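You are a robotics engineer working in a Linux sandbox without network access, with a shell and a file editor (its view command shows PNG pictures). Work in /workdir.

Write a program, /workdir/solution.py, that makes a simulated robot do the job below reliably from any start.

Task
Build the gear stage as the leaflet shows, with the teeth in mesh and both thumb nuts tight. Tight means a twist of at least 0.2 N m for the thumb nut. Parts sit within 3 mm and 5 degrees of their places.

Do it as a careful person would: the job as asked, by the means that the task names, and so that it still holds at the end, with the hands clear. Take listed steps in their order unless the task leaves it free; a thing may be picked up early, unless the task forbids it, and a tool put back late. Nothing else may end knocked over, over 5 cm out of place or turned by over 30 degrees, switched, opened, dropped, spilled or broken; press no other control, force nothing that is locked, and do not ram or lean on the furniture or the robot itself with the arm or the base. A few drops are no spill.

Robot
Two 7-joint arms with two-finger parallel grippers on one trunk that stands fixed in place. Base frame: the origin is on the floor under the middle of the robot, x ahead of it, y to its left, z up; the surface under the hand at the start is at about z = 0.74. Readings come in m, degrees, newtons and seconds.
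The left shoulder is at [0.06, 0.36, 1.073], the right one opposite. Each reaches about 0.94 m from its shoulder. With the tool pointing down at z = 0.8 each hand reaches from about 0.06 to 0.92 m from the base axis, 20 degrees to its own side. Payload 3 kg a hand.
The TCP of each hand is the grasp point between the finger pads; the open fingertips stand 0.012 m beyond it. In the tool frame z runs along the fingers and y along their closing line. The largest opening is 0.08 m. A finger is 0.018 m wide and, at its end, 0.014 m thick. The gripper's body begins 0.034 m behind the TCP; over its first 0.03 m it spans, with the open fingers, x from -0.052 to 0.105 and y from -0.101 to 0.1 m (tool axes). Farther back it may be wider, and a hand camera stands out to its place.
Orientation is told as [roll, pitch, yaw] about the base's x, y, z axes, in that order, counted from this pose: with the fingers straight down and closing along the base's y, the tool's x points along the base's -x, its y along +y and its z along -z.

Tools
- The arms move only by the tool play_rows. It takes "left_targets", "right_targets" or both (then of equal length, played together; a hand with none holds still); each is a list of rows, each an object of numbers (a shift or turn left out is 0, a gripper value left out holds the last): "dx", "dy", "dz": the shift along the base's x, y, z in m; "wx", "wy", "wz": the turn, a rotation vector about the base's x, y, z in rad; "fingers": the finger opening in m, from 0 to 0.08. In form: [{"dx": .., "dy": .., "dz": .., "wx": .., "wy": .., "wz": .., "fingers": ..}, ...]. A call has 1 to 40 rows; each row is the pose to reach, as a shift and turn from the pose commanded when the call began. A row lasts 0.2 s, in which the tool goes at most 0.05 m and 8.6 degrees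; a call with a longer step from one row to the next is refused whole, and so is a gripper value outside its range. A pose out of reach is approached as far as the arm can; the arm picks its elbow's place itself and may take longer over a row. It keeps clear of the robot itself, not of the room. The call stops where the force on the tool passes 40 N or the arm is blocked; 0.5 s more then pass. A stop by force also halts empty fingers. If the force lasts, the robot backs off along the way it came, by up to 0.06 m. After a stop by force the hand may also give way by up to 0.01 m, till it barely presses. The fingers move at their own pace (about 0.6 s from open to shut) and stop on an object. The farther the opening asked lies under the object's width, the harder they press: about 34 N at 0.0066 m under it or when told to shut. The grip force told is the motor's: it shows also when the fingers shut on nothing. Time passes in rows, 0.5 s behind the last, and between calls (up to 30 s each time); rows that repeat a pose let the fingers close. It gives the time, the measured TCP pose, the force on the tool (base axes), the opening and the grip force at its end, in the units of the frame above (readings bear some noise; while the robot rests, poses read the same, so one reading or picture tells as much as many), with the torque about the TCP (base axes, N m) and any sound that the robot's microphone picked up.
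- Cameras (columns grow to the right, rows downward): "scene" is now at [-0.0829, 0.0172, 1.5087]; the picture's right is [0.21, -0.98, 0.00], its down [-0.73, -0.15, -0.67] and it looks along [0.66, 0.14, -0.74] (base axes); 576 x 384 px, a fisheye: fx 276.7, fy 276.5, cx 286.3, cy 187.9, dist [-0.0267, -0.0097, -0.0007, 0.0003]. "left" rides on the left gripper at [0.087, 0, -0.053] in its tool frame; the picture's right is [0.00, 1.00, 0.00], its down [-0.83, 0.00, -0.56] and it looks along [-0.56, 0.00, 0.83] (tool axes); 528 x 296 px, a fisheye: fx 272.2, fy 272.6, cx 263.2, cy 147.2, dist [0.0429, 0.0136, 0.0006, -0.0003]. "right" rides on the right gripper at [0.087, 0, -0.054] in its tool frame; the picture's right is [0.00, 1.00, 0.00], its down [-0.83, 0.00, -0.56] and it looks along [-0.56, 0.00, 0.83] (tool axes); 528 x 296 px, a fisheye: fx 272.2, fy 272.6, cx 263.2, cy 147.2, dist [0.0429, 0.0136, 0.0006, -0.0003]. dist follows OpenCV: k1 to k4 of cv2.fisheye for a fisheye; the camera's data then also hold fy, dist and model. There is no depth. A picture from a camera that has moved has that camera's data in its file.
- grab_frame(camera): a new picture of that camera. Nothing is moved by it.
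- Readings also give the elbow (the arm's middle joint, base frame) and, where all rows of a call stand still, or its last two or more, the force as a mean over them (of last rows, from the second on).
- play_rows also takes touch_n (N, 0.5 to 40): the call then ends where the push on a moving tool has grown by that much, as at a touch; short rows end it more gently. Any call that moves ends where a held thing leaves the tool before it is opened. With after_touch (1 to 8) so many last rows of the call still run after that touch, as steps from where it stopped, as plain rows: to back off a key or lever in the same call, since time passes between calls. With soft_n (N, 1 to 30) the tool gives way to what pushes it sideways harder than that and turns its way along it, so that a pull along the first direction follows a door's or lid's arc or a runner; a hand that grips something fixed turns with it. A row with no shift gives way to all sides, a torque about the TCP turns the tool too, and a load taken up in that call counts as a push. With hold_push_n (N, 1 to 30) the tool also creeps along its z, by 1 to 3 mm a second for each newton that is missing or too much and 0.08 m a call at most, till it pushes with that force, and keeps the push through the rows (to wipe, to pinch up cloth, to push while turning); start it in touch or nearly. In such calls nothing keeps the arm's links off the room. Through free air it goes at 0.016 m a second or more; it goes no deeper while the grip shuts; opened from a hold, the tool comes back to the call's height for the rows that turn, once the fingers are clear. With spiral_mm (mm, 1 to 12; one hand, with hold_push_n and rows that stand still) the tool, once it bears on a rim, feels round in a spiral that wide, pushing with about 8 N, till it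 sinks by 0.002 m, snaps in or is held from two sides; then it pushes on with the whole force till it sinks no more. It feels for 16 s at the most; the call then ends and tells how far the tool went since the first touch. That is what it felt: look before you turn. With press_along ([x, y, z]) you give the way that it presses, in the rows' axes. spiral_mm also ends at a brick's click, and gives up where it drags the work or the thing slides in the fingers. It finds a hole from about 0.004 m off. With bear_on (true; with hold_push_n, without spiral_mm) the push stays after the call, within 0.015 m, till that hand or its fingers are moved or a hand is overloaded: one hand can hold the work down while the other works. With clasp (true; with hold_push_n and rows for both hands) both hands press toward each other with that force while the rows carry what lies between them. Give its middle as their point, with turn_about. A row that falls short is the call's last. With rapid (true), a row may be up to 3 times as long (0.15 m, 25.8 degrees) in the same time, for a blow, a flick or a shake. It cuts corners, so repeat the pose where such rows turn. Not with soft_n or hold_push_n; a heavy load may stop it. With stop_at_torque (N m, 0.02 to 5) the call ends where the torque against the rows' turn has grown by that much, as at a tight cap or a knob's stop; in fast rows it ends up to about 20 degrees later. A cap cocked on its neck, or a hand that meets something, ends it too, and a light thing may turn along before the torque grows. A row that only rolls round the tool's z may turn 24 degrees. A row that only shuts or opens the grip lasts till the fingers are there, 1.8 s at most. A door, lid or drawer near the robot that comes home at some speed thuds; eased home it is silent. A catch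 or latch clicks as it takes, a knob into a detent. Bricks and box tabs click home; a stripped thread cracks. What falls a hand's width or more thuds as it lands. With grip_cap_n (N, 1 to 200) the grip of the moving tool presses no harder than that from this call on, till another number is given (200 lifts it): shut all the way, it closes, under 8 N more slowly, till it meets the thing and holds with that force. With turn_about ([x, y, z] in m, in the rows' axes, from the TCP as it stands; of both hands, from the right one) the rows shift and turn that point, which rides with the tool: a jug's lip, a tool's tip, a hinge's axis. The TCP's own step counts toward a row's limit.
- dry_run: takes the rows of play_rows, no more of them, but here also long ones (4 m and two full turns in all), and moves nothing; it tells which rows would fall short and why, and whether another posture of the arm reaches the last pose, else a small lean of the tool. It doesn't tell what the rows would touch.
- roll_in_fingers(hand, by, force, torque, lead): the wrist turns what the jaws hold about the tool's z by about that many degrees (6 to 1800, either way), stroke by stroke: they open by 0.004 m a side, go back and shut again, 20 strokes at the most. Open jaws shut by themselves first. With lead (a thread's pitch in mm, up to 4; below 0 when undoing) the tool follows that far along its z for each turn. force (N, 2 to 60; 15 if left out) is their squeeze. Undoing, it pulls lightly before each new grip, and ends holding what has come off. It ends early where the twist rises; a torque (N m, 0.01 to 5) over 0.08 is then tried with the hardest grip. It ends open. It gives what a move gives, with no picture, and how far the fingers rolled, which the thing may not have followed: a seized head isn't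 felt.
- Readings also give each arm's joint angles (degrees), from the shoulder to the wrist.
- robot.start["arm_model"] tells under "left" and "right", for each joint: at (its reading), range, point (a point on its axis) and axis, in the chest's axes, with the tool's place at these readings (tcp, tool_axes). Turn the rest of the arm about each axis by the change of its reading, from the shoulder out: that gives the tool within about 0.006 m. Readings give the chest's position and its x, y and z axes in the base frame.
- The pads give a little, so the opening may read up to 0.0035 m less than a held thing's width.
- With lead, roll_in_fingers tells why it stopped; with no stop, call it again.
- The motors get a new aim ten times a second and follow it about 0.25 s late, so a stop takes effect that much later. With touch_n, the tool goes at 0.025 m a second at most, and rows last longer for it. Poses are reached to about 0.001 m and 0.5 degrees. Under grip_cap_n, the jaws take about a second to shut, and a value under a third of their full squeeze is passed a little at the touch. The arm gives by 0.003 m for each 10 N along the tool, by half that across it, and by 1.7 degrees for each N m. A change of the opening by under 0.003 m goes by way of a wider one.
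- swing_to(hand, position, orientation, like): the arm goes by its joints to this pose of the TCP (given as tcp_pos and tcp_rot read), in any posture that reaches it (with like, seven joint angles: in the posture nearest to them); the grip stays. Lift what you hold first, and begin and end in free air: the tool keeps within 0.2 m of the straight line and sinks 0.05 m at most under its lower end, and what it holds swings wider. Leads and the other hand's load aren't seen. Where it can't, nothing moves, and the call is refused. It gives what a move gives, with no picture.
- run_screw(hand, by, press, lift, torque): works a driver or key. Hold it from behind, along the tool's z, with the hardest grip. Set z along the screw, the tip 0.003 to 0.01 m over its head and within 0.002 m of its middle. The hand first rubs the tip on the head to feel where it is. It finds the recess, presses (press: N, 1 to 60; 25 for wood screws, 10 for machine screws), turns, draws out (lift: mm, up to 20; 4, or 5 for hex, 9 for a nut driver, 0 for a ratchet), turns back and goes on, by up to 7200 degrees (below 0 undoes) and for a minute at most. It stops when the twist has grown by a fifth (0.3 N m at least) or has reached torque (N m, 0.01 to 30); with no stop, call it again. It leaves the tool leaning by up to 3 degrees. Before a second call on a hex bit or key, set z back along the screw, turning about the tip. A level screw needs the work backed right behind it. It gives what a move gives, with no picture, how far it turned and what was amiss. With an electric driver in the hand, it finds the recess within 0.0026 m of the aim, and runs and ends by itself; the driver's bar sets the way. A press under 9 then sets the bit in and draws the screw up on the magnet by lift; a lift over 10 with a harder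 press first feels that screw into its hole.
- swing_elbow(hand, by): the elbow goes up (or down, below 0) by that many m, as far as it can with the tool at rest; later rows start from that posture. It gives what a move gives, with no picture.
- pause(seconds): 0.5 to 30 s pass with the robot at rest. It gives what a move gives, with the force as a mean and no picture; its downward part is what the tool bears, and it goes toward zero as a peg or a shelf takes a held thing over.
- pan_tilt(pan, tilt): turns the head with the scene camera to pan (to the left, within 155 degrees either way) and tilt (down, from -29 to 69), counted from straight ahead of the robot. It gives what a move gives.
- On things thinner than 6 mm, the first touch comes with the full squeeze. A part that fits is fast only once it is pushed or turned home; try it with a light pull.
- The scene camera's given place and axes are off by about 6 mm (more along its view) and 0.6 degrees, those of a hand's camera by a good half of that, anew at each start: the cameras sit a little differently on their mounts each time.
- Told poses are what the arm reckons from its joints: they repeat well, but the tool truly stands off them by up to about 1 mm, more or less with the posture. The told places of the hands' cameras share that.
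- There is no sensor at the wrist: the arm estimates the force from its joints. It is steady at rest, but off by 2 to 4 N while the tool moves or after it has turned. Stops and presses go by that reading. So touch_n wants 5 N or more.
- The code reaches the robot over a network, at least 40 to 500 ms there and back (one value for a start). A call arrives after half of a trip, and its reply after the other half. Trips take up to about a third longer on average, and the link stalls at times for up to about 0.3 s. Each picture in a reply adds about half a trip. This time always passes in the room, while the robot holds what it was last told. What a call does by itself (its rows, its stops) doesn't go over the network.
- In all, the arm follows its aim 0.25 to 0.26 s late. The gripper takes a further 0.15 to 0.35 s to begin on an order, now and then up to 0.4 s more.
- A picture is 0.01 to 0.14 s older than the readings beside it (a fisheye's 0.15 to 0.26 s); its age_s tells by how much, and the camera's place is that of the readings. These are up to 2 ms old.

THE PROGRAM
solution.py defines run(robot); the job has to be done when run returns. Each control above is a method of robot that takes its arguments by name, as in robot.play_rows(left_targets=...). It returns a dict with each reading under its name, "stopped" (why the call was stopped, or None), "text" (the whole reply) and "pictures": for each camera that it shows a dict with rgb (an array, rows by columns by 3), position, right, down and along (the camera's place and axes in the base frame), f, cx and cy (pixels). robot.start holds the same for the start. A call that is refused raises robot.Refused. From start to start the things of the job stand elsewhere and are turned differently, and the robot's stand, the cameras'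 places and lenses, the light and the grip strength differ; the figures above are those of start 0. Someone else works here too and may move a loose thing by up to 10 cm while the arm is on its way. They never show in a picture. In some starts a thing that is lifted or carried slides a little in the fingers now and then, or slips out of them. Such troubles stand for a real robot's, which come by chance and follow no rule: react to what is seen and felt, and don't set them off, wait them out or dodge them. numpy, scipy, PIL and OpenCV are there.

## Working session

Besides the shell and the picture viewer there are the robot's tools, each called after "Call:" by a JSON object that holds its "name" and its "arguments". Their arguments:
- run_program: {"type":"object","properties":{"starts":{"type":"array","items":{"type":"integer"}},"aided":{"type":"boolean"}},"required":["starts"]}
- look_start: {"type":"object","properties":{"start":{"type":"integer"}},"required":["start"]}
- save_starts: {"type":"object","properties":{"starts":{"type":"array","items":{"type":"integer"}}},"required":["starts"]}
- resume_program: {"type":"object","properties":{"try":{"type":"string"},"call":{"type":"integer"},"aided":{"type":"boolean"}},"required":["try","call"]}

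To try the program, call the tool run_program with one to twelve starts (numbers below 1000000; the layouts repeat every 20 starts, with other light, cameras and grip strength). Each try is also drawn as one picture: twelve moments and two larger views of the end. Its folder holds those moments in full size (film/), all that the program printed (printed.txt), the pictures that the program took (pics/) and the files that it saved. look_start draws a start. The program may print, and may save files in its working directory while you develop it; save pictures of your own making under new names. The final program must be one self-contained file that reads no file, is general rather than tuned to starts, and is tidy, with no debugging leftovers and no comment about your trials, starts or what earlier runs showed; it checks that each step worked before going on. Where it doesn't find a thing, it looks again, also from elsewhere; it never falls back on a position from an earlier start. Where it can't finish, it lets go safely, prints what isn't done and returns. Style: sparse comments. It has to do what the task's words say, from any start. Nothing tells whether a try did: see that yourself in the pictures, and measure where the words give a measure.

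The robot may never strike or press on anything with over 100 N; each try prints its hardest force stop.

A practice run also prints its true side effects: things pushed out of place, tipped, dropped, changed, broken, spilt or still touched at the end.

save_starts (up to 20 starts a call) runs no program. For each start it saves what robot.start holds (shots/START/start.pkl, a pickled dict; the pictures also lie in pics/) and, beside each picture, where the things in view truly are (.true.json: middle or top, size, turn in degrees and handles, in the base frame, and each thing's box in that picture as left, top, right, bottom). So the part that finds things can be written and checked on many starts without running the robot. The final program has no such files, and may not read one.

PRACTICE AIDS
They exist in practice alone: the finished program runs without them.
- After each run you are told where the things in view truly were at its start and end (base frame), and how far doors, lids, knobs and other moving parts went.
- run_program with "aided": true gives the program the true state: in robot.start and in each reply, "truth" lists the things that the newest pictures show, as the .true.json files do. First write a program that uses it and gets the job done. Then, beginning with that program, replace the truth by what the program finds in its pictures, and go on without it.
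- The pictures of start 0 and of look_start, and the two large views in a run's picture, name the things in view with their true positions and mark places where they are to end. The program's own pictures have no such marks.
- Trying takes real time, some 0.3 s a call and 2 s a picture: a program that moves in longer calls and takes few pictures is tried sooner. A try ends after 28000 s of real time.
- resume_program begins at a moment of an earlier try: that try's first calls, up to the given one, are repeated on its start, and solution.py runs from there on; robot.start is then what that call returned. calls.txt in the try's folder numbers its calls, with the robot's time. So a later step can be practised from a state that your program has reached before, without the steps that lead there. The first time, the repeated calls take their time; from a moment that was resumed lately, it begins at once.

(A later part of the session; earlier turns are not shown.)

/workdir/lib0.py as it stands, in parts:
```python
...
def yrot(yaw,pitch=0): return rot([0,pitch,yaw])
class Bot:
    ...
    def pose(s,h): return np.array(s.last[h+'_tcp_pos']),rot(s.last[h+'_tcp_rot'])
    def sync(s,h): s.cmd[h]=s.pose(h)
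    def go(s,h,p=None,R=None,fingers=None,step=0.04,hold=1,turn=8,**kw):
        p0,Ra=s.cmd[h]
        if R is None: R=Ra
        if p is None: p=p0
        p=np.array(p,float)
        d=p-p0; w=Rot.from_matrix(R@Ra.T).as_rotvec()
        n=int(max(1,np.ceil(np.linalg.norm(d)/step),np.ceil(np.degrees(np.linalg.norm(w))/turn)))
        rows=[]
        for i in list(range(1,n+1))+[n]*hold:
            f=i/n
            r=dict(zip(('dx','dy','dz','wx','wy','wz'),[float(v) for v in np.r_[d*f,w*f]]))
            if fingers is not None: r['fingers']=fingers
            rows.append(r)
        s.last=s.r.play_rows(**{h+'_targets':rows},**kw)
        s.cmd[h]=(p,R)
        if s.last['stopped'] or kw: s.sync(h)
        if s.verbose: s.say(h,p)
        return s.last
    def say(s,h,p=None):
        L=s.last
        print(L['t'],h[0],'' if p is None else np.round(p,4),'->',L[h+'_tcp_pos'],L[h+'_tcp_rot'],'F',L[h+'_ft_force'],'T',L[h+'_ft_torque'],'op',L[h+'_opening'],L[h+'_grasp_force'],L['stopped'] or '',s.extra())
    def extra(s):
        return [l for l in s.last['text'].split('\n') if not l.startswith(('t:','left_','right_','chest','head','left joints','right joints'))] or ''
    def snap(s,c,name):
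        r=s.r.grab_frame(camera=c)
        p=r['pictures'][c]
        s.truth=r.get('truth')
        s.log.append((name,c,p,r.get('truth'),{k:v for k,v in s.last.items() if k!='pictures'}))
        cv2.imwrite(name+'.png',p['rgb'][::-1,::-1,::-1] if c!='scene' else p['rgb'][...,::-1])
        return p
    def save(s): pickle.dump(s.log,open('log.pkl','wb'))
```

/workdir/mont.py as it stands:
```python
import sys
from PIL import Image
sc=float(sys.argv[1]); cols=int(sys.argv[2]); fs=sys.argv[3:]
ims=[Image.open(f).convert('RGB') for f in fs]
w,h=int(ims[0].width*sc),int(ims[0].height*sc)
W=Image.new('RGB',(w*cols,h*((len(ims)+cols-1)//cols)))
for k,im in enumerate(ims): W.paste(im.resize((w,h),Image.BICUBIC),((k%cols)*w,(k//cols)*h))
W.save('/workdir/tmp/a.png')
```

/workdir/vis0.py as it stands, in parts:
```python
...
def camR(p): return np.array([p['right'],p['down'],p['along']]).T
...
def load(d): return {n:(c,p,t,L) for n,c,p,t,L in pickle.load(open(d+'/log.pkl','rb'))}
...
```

View /workdir/tmp/a.png

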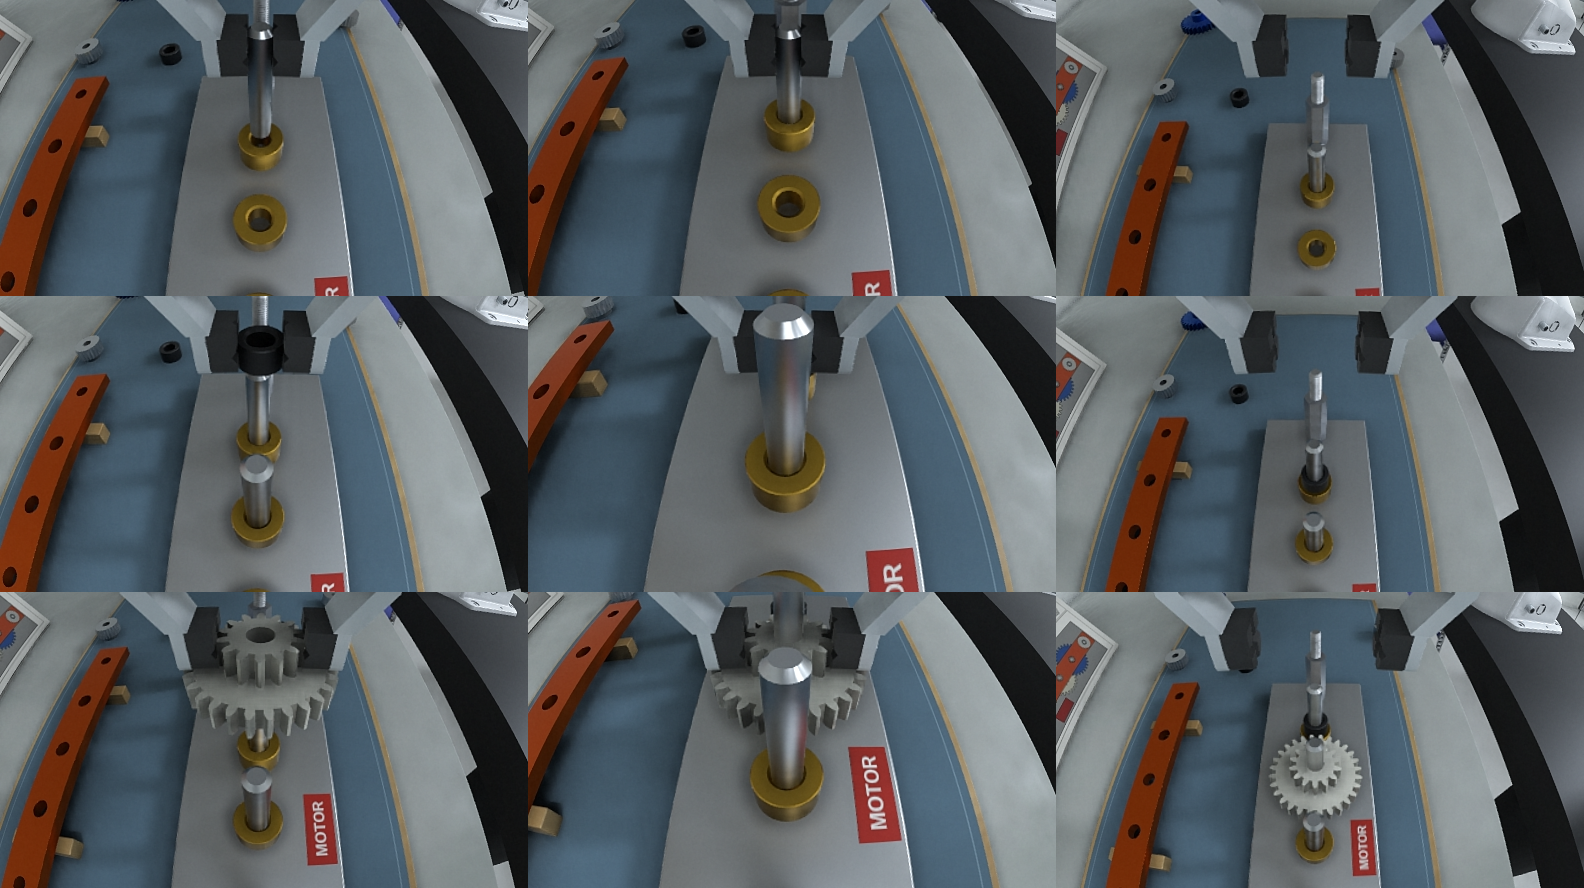

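View /workdir/runs/006_start5/film.png

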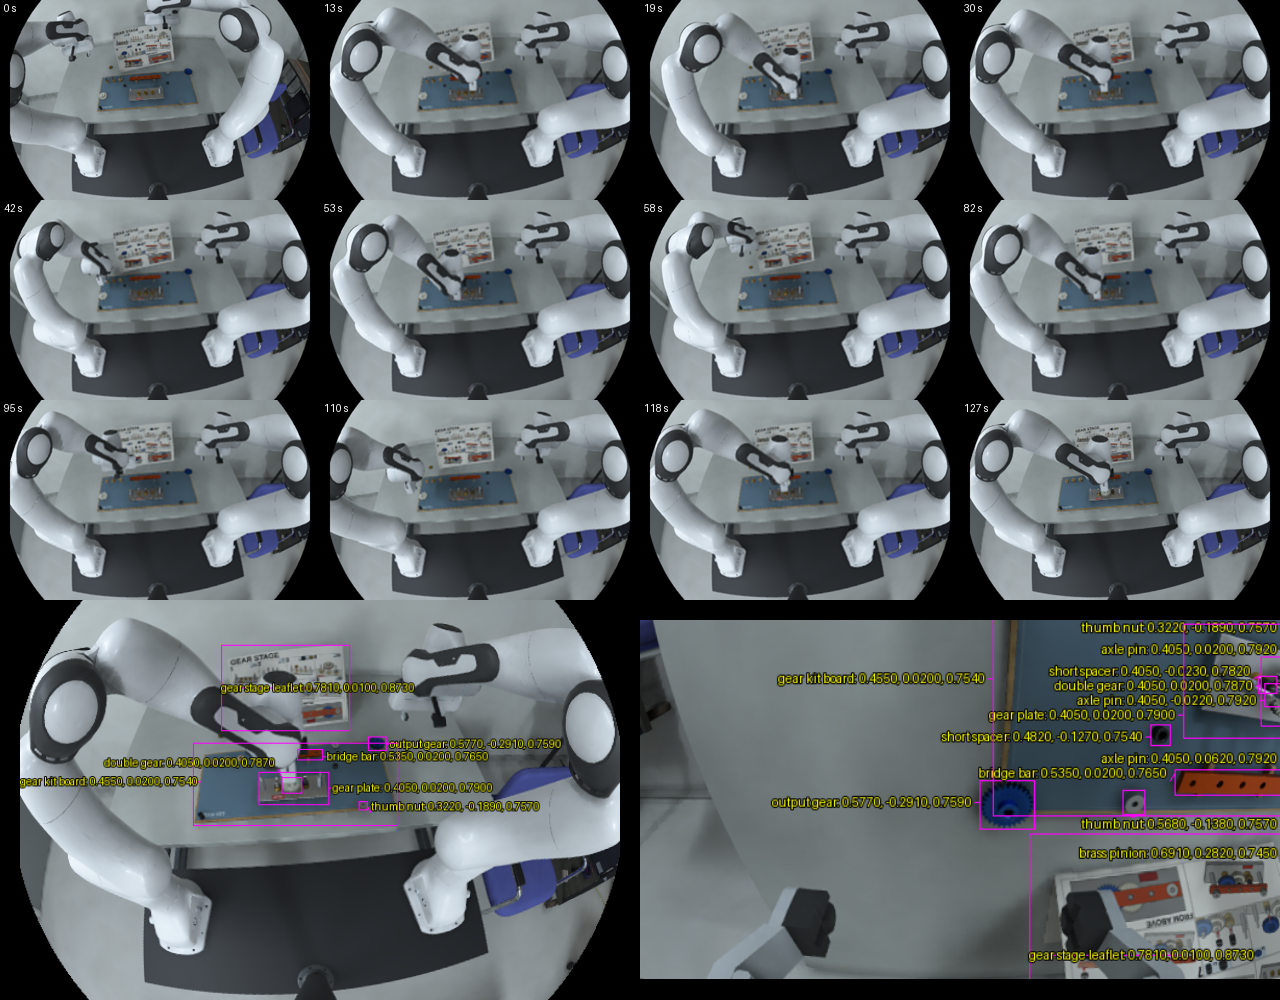

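```bash
cd /workdir; grep -o "stopped in row.*" runs/006_start5/printed.txt | cut -c1-700; sed -i "s/if s.last\['stopped'\] or kw: s.sync(h)/if s.last['stopped'] or 'hold_push_n' in kw or 'soft_n' in kw: s.sync(h)/; s/'chest','head',/'chest','head','stops so far','stopped',/" lib0.py
cat lib0.py > solution.py; cat >> solution.py <<'EOF'
def run(robot):
    b=Bot(robot)
    P=np.array([0.405,0.02,0.0]); Z=0.89
    def up(h): b.go(h,b.cmd[h][0]*[1,1,0]+[0,0,Z])
    def turn(h,xy,yaw,f=None):
        b.go(h,[xy[0],xy[1],Z],yrot(yaw),fingers=f)
    def pick(h,xy,z,yaw,w,name=None):
        b.verbose=False
        turn(h,xy,yaw,min(0.08,w+0.02))
        if name:
            b.go(h,[xy[0],xy[1],z+0.07]); b.snap(h,name+'_p')
        b.go(h,[xy[0],xy[1],z],step=0.03); b.verbose=True; print('pick',name); b.go(h,fingers=0.0,hold=0); b.verbose=False; up(h)
    def put(h,xy,z0,z1,yaw,w,name,mesh=0):
        turn(h,xy,yaw); b.go(h,[xy[0],xy[1],z0+0.004]); b.snap(h,name+'_a'); b.verbose=True
        b.go(h,[xy[0],xy[1],z1-0.001],touch_n=10,step=0.005); b.snap(h,name+'_b')
        for k in range(mesh):
            if b.pose(h)[0][2]<z1+0.002: break
            b.go(h,None,yrot(yaw+15*(-1)**k),turn=2,hold_push_n=5)
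            b.go(h,[xy[0],xy[1],z1-0.001],touch_n=10,step=0.005)
        b.verbose=False
        b.go(h,fingers=w+0.012,hold=0); up(h); b.snap(h,name+'_d')
    b.go('right',[0.45,-0.35,1.0])
    A,B,C=P+[0,0.042,0],P,P-[0,0.042,0]
    for k,t in enumerate((C,B,A)):
        pick('left',P+[0.135,0.17+0.05*k,0],0.802,-90,0.01)
        put('left',t,0.777+0.053,0.763+0.053,-90,0.01,'pin%d'%k)
    pick('left',(0.691,0.282),0.753,-90,0.032,'pinion')
    put('left',A,0.821+0.013,0.777+0.013,-90,0.032,'pinion')
    pick('left',(0.489,0.158),0.762,0,0.018,'sp1')
    put('left',C,0.821+0.013,0.777+0.013,-90,0.018,'sp1')
    pick('left',(0.42,0.305),0.773,-90,0.032,'double')
    put('left',B,0.821+0.024,0.777+0.024,-90,0.032,'double',3)
    b.go('left',[0.4,0.4,0.95])
    pick('right',(0.577,-0.291),0.773,90,0.024,'out')
    put('right',C,0.821+0.024,0.788+0.024,90,0.024,'out',3)
    pick('right',(0.482,-0.127),0.762,0,0.018,'sp2')
    put('right',B,0.821+0.013,0.798+0.013,90,0.018,'sp2')
    b.go('right',[0.4,-0.4,0.95])
    pick('left',(0.33,0.31),0.767,-90,0.018,'long')
    put('left',A,0.821+0.018,0.787+0.018,-90,0.018,'long')
    pick('left',P+[0.13,0,0],0.771,-90,0.028,'bar')
    put('left',B,0.832+0.010,0.810+0.010,-90,0.028,'bar')
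    b.go('left',[0.4,0.4,0.95])
    pick('right',(0.322,-0.189),0.763,90,0.026,'nut')
    h='right'; S=P+[0,-0.088,0]
    turn(h,S,90); b.go(h,S+[0,0,0.832+0.014+0.004]); b.snap(h,'nut_a'); b.verbose=True
    b.go(h,S+[0,0,0.818+0.014],touch_n=6,step=0.002); b.snap(h,'nut_b')
    for k in range(4):
        b.last=robot.roll_in_fingers(hand=h,by=1080,force=15,torque=0.3,lead=1.25); b.sync(h); b.say(h); b.snap(h,'nut_r%d'%k)
        print([t for t in b.truth if 'nut' in t['name']])
    b.save()
EOF
```

```text
stopped in row 6 (left hand): the force on the tool changed by as much as was asked; the commanded pose now lies on the row's line, as far along as the tool got ["stopped in row 6 (left hand): the force on the tool changed by as much as was asked; the commanded pose now lies on the row's line, as far along as the tool got"]
stopped in row 6 (left hand): the force on the tool changed by as much as was asked; the commanded pose now lies on the row's line, as far along as the tool got ["stopped in row 6 (left hand): the force on the tool changed by as much as was asked; the commanded pose now lies on the row's line, as far along as the tool got"]
stopped in row 5 (left hand): the force on the tool passed its limit at 40 N (the readings are from after the stop); the commanded pose is now the measured one ['stops so far: 1, the hardest at 40 N', 'stopped in row 5 (left hand): the force on the tool passed its limit at 40 N (the readings are from after the stop); the commanded pose is now the measured one']
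stopped in row 3 (left hand): the force on the tool changed by as much as was asked; the commanded pose now lies on the row's line, as far along as the tool got ['stops so far: 1, the hardest at 40 N', "stopped in row 3 (left hand): the force on the tool changed by as much as was asked; the commanded pose now lies on the row's line, as far along as the tool got"]
stopped in row 11 (left hand): the force on the tool passed its limit at 40 N (the readings are from after the stop); the commanded pose is now the measured one ['the left tool went since the first touch: [-0.0042, 0.0007, 0.0]', 'stops so far: 2, the hardest at 40 N', 'stopped in row 11 (left hand): the force on the tool passed its limit at 40 N (the readings are from after the stop); the commanded pose is now the measured one']
stopped in row 2 (left hand): the force on the tool changed by as much as was asked; the commanded pose now lies on the row's line, as far along as the tool got ['stops so far: 2, the hardest at 40 N', "stopped in row 2 (left hand): the force on the tool changed by as much as was asked; the commanded pose now lies on the row's line, as far along as the tool got"]
```

Call:
{"name": "run_program", "arguments": {"starts": [5], "aided": true}}

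```text
start 5: the program ran to its end; ended at 446 s after 157 calls; force stops 0; side effects: none; picture: runs/007_start5/film.png
truly, at the start (base frame, m): axle pin middle [0.54, 0.19, 0.778], turned -90.0 degrees; axle pin middle [0.54, 0.24, 0.778], turned -90.0 degrees; axle pin middle [0.54, 0.29, 0.778], turned -90.0 degrees; brass pinion middle [0.691, 0.282, 0.745], turned 111.0 degrees; double gear middle [0.42, 0.305, 0.759], turned -116.0 degrees; output gear middle [0.577, -0.291, 0.759], turned -151.0 degrees; short spacer middle [0.482, -0.127, 0.754], turned -135.0 degrees; short spacer middle [0.489, 0.158, 0.754], turned 113.0 degrees; long spacer middle [0.33, 0.31, 0.76], turned -99.0 degrees; bridge bar middle [0.535, 0.02, 0.765], turned -90.0 degrees; thumb nut middle [0.322, -0.189, 0.757], turned 77.0 degrees; thumb nut middle [0.568, -0.138, 0.757], turned 127.0 degrees; gear stage leaflet middle [0.758, 0.014, 0.873], turned -78.0 degrees; gear kit board middle [0.455, 0.02, 0.754], turned -90.0 degrees; gear plate middle [0.405, 0.02, 0.79], turned -90.0 degrees
truly, at the end (base frame, m): axle pin middle [0.405, -0.023, 0.792], turned -90.0 degrees; axle pin middle [0.405, 0.02, 0.792], turned -90.0 degrees; axle pin middle [0.405, 0.062, 0.792], turned -90.0 degrees; brass pinion middle [0.405, 0.062, 0.782], turned 114.0 degrees; double gear middle [0.405, 0.02, 0.787], turned -117.0 degrees; output gear middle [0.405, -0.023, 0.798], turned -151.0 degrees; bridge bar middle [0.405, 0.019, 0.814], turned -90.0 degrees; thumb nut middle [0.405, -0.068, 0.826], turned 59.0 degrees; thumb nut middle [0.568, -0.138, 0.757], turned 127.0 degrees; gear plate middle [0.405, 0.02, 0.79], turned -90.0 degrees; gear kit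 board middle [0.455, 0.02, 0.754], turned -90.0 degrees; gear stage leaflet middle [0.764, 0.018, 0.873], turned -80.0 degrees
0.771] -> [0.5351, 0.0203, 0.7707] [-0.1, 0.1, -90.1] F [0.2, 0.2, 2.2] T [-0.14, -0.06, 0.08] op 0.0276 40.7  
197.5 l [0.405 0.02  0.819] -> [0.405, 0.0201, 0.8198] [-0.1, 0.1, -90.1] F [-0.6, 0.1, 0.7] T [-0.21, -0.07, -0.04] op 0.0276 40.2  
pick nut
211.2 r [ 0.322 -0.189  0.763] -> [0.3222, -0.1894, 0.7627] [0.0, 0.1, 89.9] F [0.9, -0.2, 1.2] T [-0.11, 0.23, 0.08] op 0.0248 39.6  
218.8 r [ 0.405 -0.068  0.832] -> [0.4046, -0.0683, 0.839] [0.0, 0.1, 90.0] F [0.5, 0.1, 0.0] T [-0.08, 0.11, -0.14] op 0.0248 40.3 stopped in row 7 (right hand): the force on the tool changed by as much as was asked; the commanded pose now lies on the row's line, as far along as the tool got 
288.7 r  -> [0.405, -0.0678, 0.8353] [-0.3, -0.1, -90.5] F [-5.8, 3.1, 2.3] T [-0.11, -0.96, -0.34] op 0.0388 0.0  ['fingers rolled: 1080.0', 'strokes: 7']
[{'name': 'thumb nut', 'centre': [0.405, -0.068, 0.83], 'size': [0.026, 0.026, 0.016], 'yaw': 75.0, 'tilt': 0, 'foot_top_z': [0.822, 0.838]}, {'name': 'thumb nut', 'centre': [0.568, -0.138, 0.757], 'size': [0.026, 0.026, 0.016], 'yaw': 127.0, 'tilt': 0, 'foot_top_z': [0.749, 0.765]}]
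356.3 r  -> [0.405, -0.0681, 0.8334] [-0.4, 0.3, -101.0] F [-5.2, 3.2, 2.9] T [-0.01, -0.82, -0.27] op 0.0388 0.0  ['fingers rolled: 910.0', 'strokes: 6']
[{'name': 'thumb nut', 'centre': [0.405, -0.068, 0.827], 'size': [0.026, 0.026, 0.016], 'yaw': -116.0, 'tilt': 0, 'foot_top_z': [0.819, 0.835]}, {'name': 'thumb nut', 'centre': [0.568, -0.138, 0.757], 'size': [0.026, 0.026, 0.016], 'yaw': 127.0, 'tilt': 0, 'foot_top_z': [0.749, 0.765]}]
385.0 r  -> [0.4052, -0.0686, 0.8329] [0.0, 0.5, -74.6] F [-5.4, 1.9, 1.5] T [-0.05, -0.7, -0.22] op 0.0399 0.2 the twist at the wrist rose to the torque asked for ['fingers rolled: 159.0', 'strokes: 3']
[{'name': 'thumb nut', 'centre': [0.405, -0.068, 0.826], 'size': [0.026, 0.026, 0.016], 'yaw': 60.0, 'tilt': 0, 'foot_top_z': [0.818, 0.834]}, {'name': 'thumb nut', 'centre': [0.568, -0.138, 0.757], 'size': [0.026, 0.026, 0.016], 'yaw': 127.0, 'tilt': 0, 'foot_top_z': [0.749, 0.765]}]
445.6 r  -> [0.4049, -0.0676, 0.8344] [-0.1, 1.2, -105.0] F [-6.1, 2.3, 3.2] T [0.03, -0.88, -0.33] op 0.0388 0.1  ['fingers rolled: 750.0', 'strokes: 5']
[{'name': 'thumb nut', 'centre': [0.405, -0.068, 0.826], 'size': [0.026, 0.026, 0.016], 'yaw': 59.0, 'tilt': 0, 'foot_top_z': [0.818, 0.834]}, {'name': 'thumb nut', 'centre': [0.568, -0.138, 0.757], 'size': [0.026, 0.026, 0.016], 'yaw': 127.0, 'tilt': 0, 'foot_top_z': [0.749, 0.765]}]
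```

```bash
cd /workdir/runs/007_start5; sed 's/stopped in row \([0-9]*\).*/STOP \1/' printed.txt | head -42 | cut -c1-170; python3 /workdir/mont.py 1 3 pinion_a.png double_d.png out_a.png out_d.png long_d.png bar_a.png bar_d.png nut_a.png nut_r2.png
```

```text
2.6 r [ 0.45 -0.35  1.  ] -> [0.4497, -0.3494, 0.9999] [0.1, 0.0, 0.0] F [2.2, 0.8, -0.4] T [-0.2, 0.18, -0.06] op 0.0801 0.1  
pick None
9.0 l [0.54  0.19  0.802] -> [0.5398, 0.1899, 0.8016] [-0.2, 0.1, -89.8] F [1.9, -0.2, 1.2] T [0.08, 0.09, 0.05] op 0.0088 39.7  
16.5 l [ 0.405 -0.022  0.815] -> [0.4051, -0.0224, 0.8156] [0.0, 0.0, -89.9] F [-0.1, -0.9, 0.3] T [-0.07, 0.04, 0.04] op 0.0088 40.1  
pick None
25.9 l [0.54  0.24  0.802] -> [0.5397, 0.2402, 0.8021] [0.1, 0.0, -89.9] F [-0.2, 0.3, -1.0] T [-0.02, 0.03, 0.1] op 0.0088 40.0  
33.5 l [0.405 0.02  0.815] -> [0.4052, 0.0202, 0.816] [0.0, 0.1, -89.9] F [-2.4, 0.6, 1.6] T [0.04, -0.16, 0.14] op 0.0088 39.7  
pick None
43.1 l [0.54  0.29  0.802] -> [0.5395, 0.2898, 0.8019] [0.1, 0.0, -89.9] F [0.5, 1.3, 1.1] T [-0.09, -0.09, 0.01] op 0.0088 40.0  
50.7 l [0.405 0.062 0.815] -> [0.405, 0.0621, 0.8158] [0.0, 0.0, -89.8] F [0.9, 1.3, -1.7] T [-0.14, 0.04, 0.16] op 0.0088 40.1 STOP 5
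pick pinion
62.0 l [0.691 0.282 0.753] -> [0.6909, 0.2823, 0.753] [0.1, 0.0, -89.9] F [0.2, 0.8, -0.1] T [-0.04, 0.0, 0.02] op 0.0301 40.2  
71.7 l [0.405 0.062 0.789] -> [0.4053, 0.062, 0.7898] [0.1, 0.0, -89.9] F [0.7, 0.6, 0.0] T [0.08, 0.1, 0.09] op 0.0301 39.7 STOP 11
pick sp1
83.2 l [0.489 0.158 0.762] -> [0.489, 0.158, 0.7616] [-0.1, 0.1, -0.3] F [-1.4, 3.0, 0.2] T [-0.43, -0.09, 0.03] op 0.0161 40.1  
93.0 l [ 0.405 -0.022  0.789] -> [0.4048, -0.0217, 0.7892] [-0.1, 0.1, -89.8] F [-2.0, 2.4, 1.8] T [-0.12, 0.07, 0.03] op 0.0161 40.7  
pick double
105.0 l [0.42  0.305 0.773] -> [0.4203, 0.3054, 0.7727] [-0.1, 0.1, -89.8] F [-1.8, -0.5, -0.6] T [-0.05, -0.07, 0.05] op 0.0301 39.8  
113.8 l [0.405 0.02  0.8  ] -> [0.4047, 0.02, 0.8006] [-0.1, 0.2, -90.1] F [-1.7, 1.9, 4.1] T [-0.29, -0.21, -0.1] op 0.0301 39.9  
pick out
128.5 r [ 0.577 -0.291  0.773] -> [0.5771, -0.2907, 0.7727] [0.0, 0.3, 89.9] F [5.0, -2.8, -1.1] T [-0.03, 0.62, -0.05] op 0.022 40.4  
136.8 r [ 0.405 -0.022  0.811] -> [0.4055, -0.022, 0.8118] [0.0, 0.2, 89.9] F [0.3, 1.3, 1.2] T [-0.05, 0.1, -0.02] op 0.022 39.5  
pick sp2
148.2 r [ 0.482 -0.127  0.762] -> [0.4817, -0.127, 0.7617] [0.2, 0.1, 0.2] F [-3.1, 1.1, 1.7] T [0.2, -0.54, -0.14] op 0.0171 40.3  
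157.2 r [0.405 0.02  0.81 ] -> [0.4051, 0.0208, 0.8105] [0.1, 0.0, 90.2] F [0.1, -0.2, 1.4] T [-0.1, 0.04, -0.05] op 0.0171 40.3  
pick long
170.8 l [0.33  0.31  0.767] -> [0.3298, 0.3101, 0.7668] [-0.1, 0.2, -90.1] F [-1.0, 0.7, 1.3] T [0.06, -0.11, 0.04] op 0.0168 39.3  
179.3 l [0.405 0.062 0.804] -> [0.4051, 0.0626, 0.8043] [-0.1, 0.1, -90.1] F [0.0, -0.4, -0.1] T [0.0, 0.0, 0.07] op 0.0168 39.5  
pick bar
190.3 l [0.535 0.02  0.771] -> [0.5351, 0.0203, 0.7707] [-0.1, 0.1, -90.1] F [0.2, 0.2, 2.2] T [-0.14, -0.06, 0.08] op 0.0276 40.7  
197.5 l [0.405 0.02  0.819] -> [0.405, 0.0201, 0.8198] [-0.1, 0.1, -90.1] F [-0.6, 0.1, 0.7] T [-0.21, -0.07, -0.04] op 0.0276 40.2  
pick nut
211.2 r [ 0.322 -0.189  0.763] -> [0.3222, -0.1894, 0.7627] [0.0, 0.1, 89.9] F [0.9, -0.2, 1.2] T [-0.11, 0.23, 0.08] op 0.0248 39.6  
218.8 r [ 0.405 -0.068  0.832] -> [0.4046, -0.0683, 0.839] [0.0, 0.1, 90.0] F [0.5, 0.1, 0.0] T [-0.08, 0.11, -0.14] op 0.0248 40.3 STOP 7
288.7 r  -> [0.405, -0.0678, 0.8353] [-0.3, -0.1, -90.5] F [-5.8, 3.1, 2.3] T [-0.11, -0.96, -0.34] op 0.0388 0.0  ['fingers rolled: 1080.0', 'strokes: 7']
[{'name': 'thumb nut', 'centre': [0.405, -0.068, 0.83], 'size': [0.026, 0.026, 0.016], 'yaw': 75.0, 'tilt': 0, 'foot_top_z': [0.822, 0.838]}, {'name': 'thumb nut', 'centr
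356.3 r  -> [0.405, -0.0681, 0.8334] [-0.4, 0.3, -101.0] F [-5.2, 3.2, 2.9] T [-0.01, -0.82, -0.27] op 0.0388 0.0  ['fingers rolled: 910.0', 'strokes: 6']
[{'name': 'thumb nut', 'centre': [0.405, -0.068, 0.827], 'size': [0.026, 0.026, 0.016], 'yaw': -116.0, 'tilt': 0, 'foot_top_z': [0.819, 0.835]}, {'name': 'thumb nut', 'ce
385.0 r  -> [0.4052, -0.0686, 0.8329] [0.0, 0.5, -74.6] F [-5.4, 1.9, 1.5] T [-0.05, -0.7, -0.22] op 0.0399 0.2 the twist at the wrist rose to the torque asked for ['fing
[{'name': 'thumb nut', 'centre': [0.405, -0.068, 0.826], 'size': [0.026, 0.026, 0.016], 'yaw': 60.0, 'tilt': 0, 'foot_top_z': [0.818, 0.834]}, {'name': 'thumb nut', 'cent
445.6 r  -> [0.4049, -0.0676, 0.8344] [-0.1, 1.2, -105.0] F [-6.1, 2.3, 3.2] T [0.03, -0.88, -0.33] op 0.0388 0.1  ['fingers rolled: 750.0', 'strokes: 5']
[{'name': 'thumb nut', 'centre': [0.405, -0.068, 0.826], 'size': [0.026, 0.026, 0.016], 'yaw': 59.0, 'tilt': 0, 'foot_top_z': [0.818, 0.834]}, {'name': 'thumb nut', 'cent
```

View /workdir/tmp/a.png

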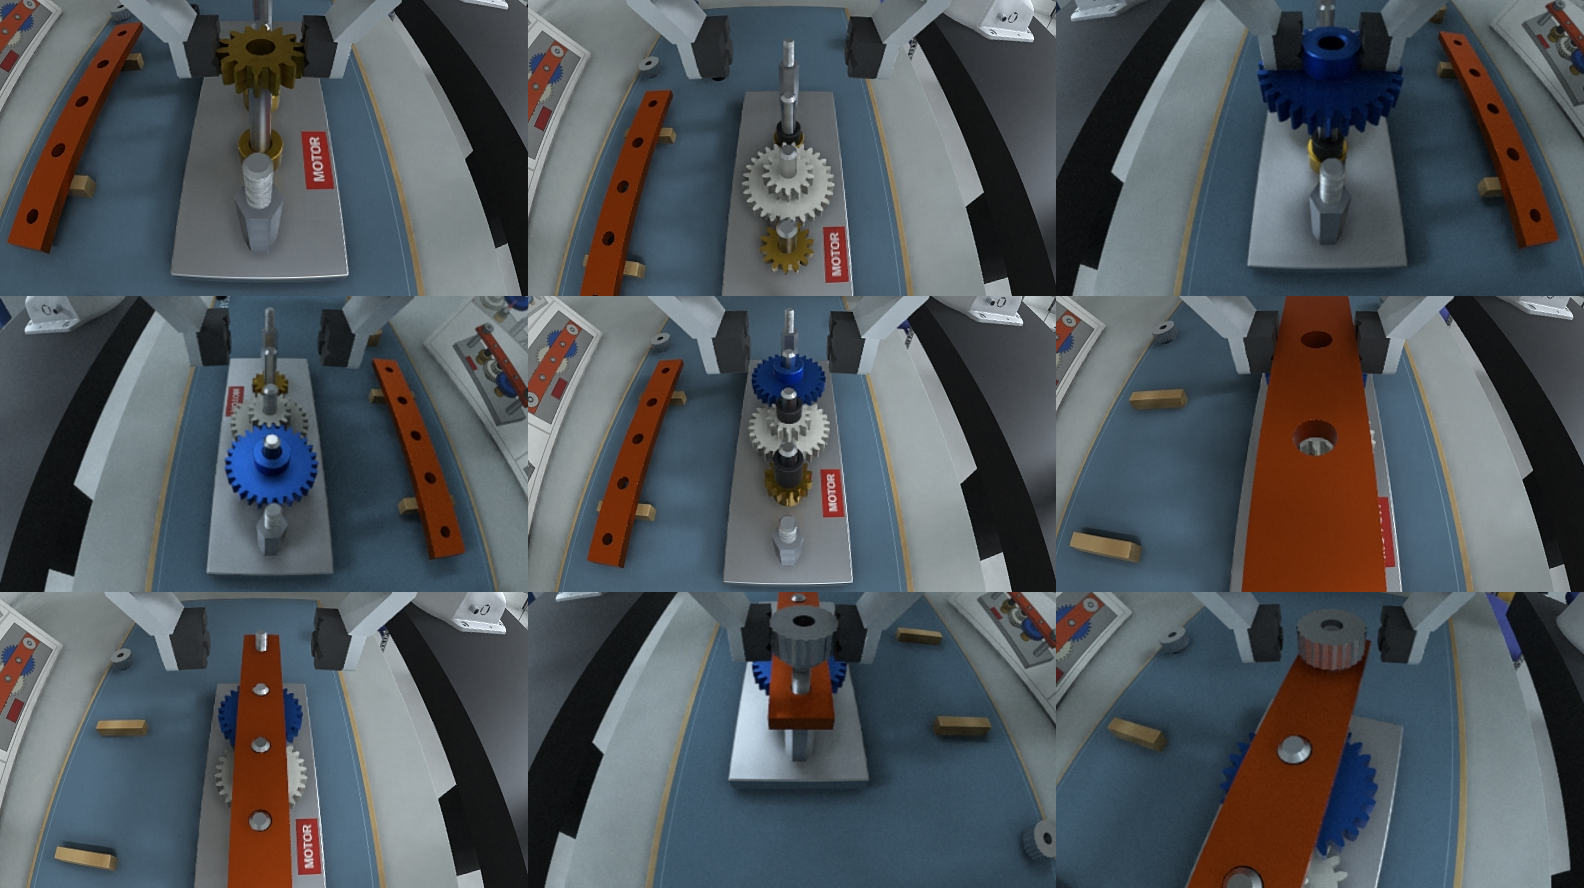

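```bash
cd /workdir
python3 -c "
from vis0 import *
D=load('runs/004_start0')
def ray(p,u,v):
    # from pixel in 180-rotated 2x montage coords
    x=(u-p['cx'])/p['f']; y=(v-p['cy'])/p['fy']; d=np.hypot(x,y); th=d; k=p['dist']
    for i in range(8): t2=th*th; th=d/(1+t2*(k[0]+t2*(k[1]+t2*(k[2]+t2*k[3]))))
    return camR(p)@np.array([x/d*np.sin(th),y/d*np.sin(th),np.cos(th)])
s=2112/2098
def pt(n,X,Y):
    i=int(n[-1]); u=527-((X*s-(i%2)*1056)/2); v=295-((Y*s-(i//2)*592)/2); p=D[n][1]; return np.array(p['position']),ray(p,u,v)
def tri(*rs):
    A=sum(np.eye(3)-np.outer(d,d) for c,d in rs); b=sum((np.eye(3)-np.outer(d,d))@c for c,d in rs); return np.linalg.solve(A,b).round(4)
print(tri(pt('leaf0',535,441),pt('leaf2',535,783)))
print(tri(pt('leaf0',535,158),pt('leaf1',1070,198)))
print(tri(pt('leaf2',535,1066),pt('leaf4',535,1417)))
print(tri(pt('leaf4',830,1420),pt('leaf5',1260,1420)))
print(tri(pt('leaf0',830,429),pt('leaf1',1260,432)))
print(tri(pt('leaf0',830,174),pt('leaf1',1262,173)))
for n,X,Y in (('leaf4',218,1697),('leaf5',1868,1692)):
    c,d=pt(n,X,Y); print(c+d*(0.741-c[2])/d[2])
"
python3 - <<'EOF'
from PIL import Image
import pickle
W=Image.new('RGB',(528*3,296*2))
for k,(s,c) in enumerate(((0,'left'),(5,'left'),(3,'left'),(8,'left'),(2,'right'),(16,'right'))):
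    st=pickle.load(open(f'/workdir/shots/{s}/start.pkl','rb'))
    W.paste(Image.fromarray(st['pictures'][c]['rgb'][::-1,::-1]),((k%3)*528,(k//3)*296))
W.save('/workdir/tmp/a.png')
EOF
```

```text
[0.7323 0.0813 0.9038]
[0.774  0.0812 0.9795]
[0.6882 0.0816 0.8271]
[ 0.6898 -0.0191  0.827 ]
[ 0.7319 -0.0192  0.9033]
[ 0.7739 -0.0197  0.9799]
[0.64406929 0.19422849 0.741     ]
[ 0.6470551  -0.23249215  0.741     ]
```

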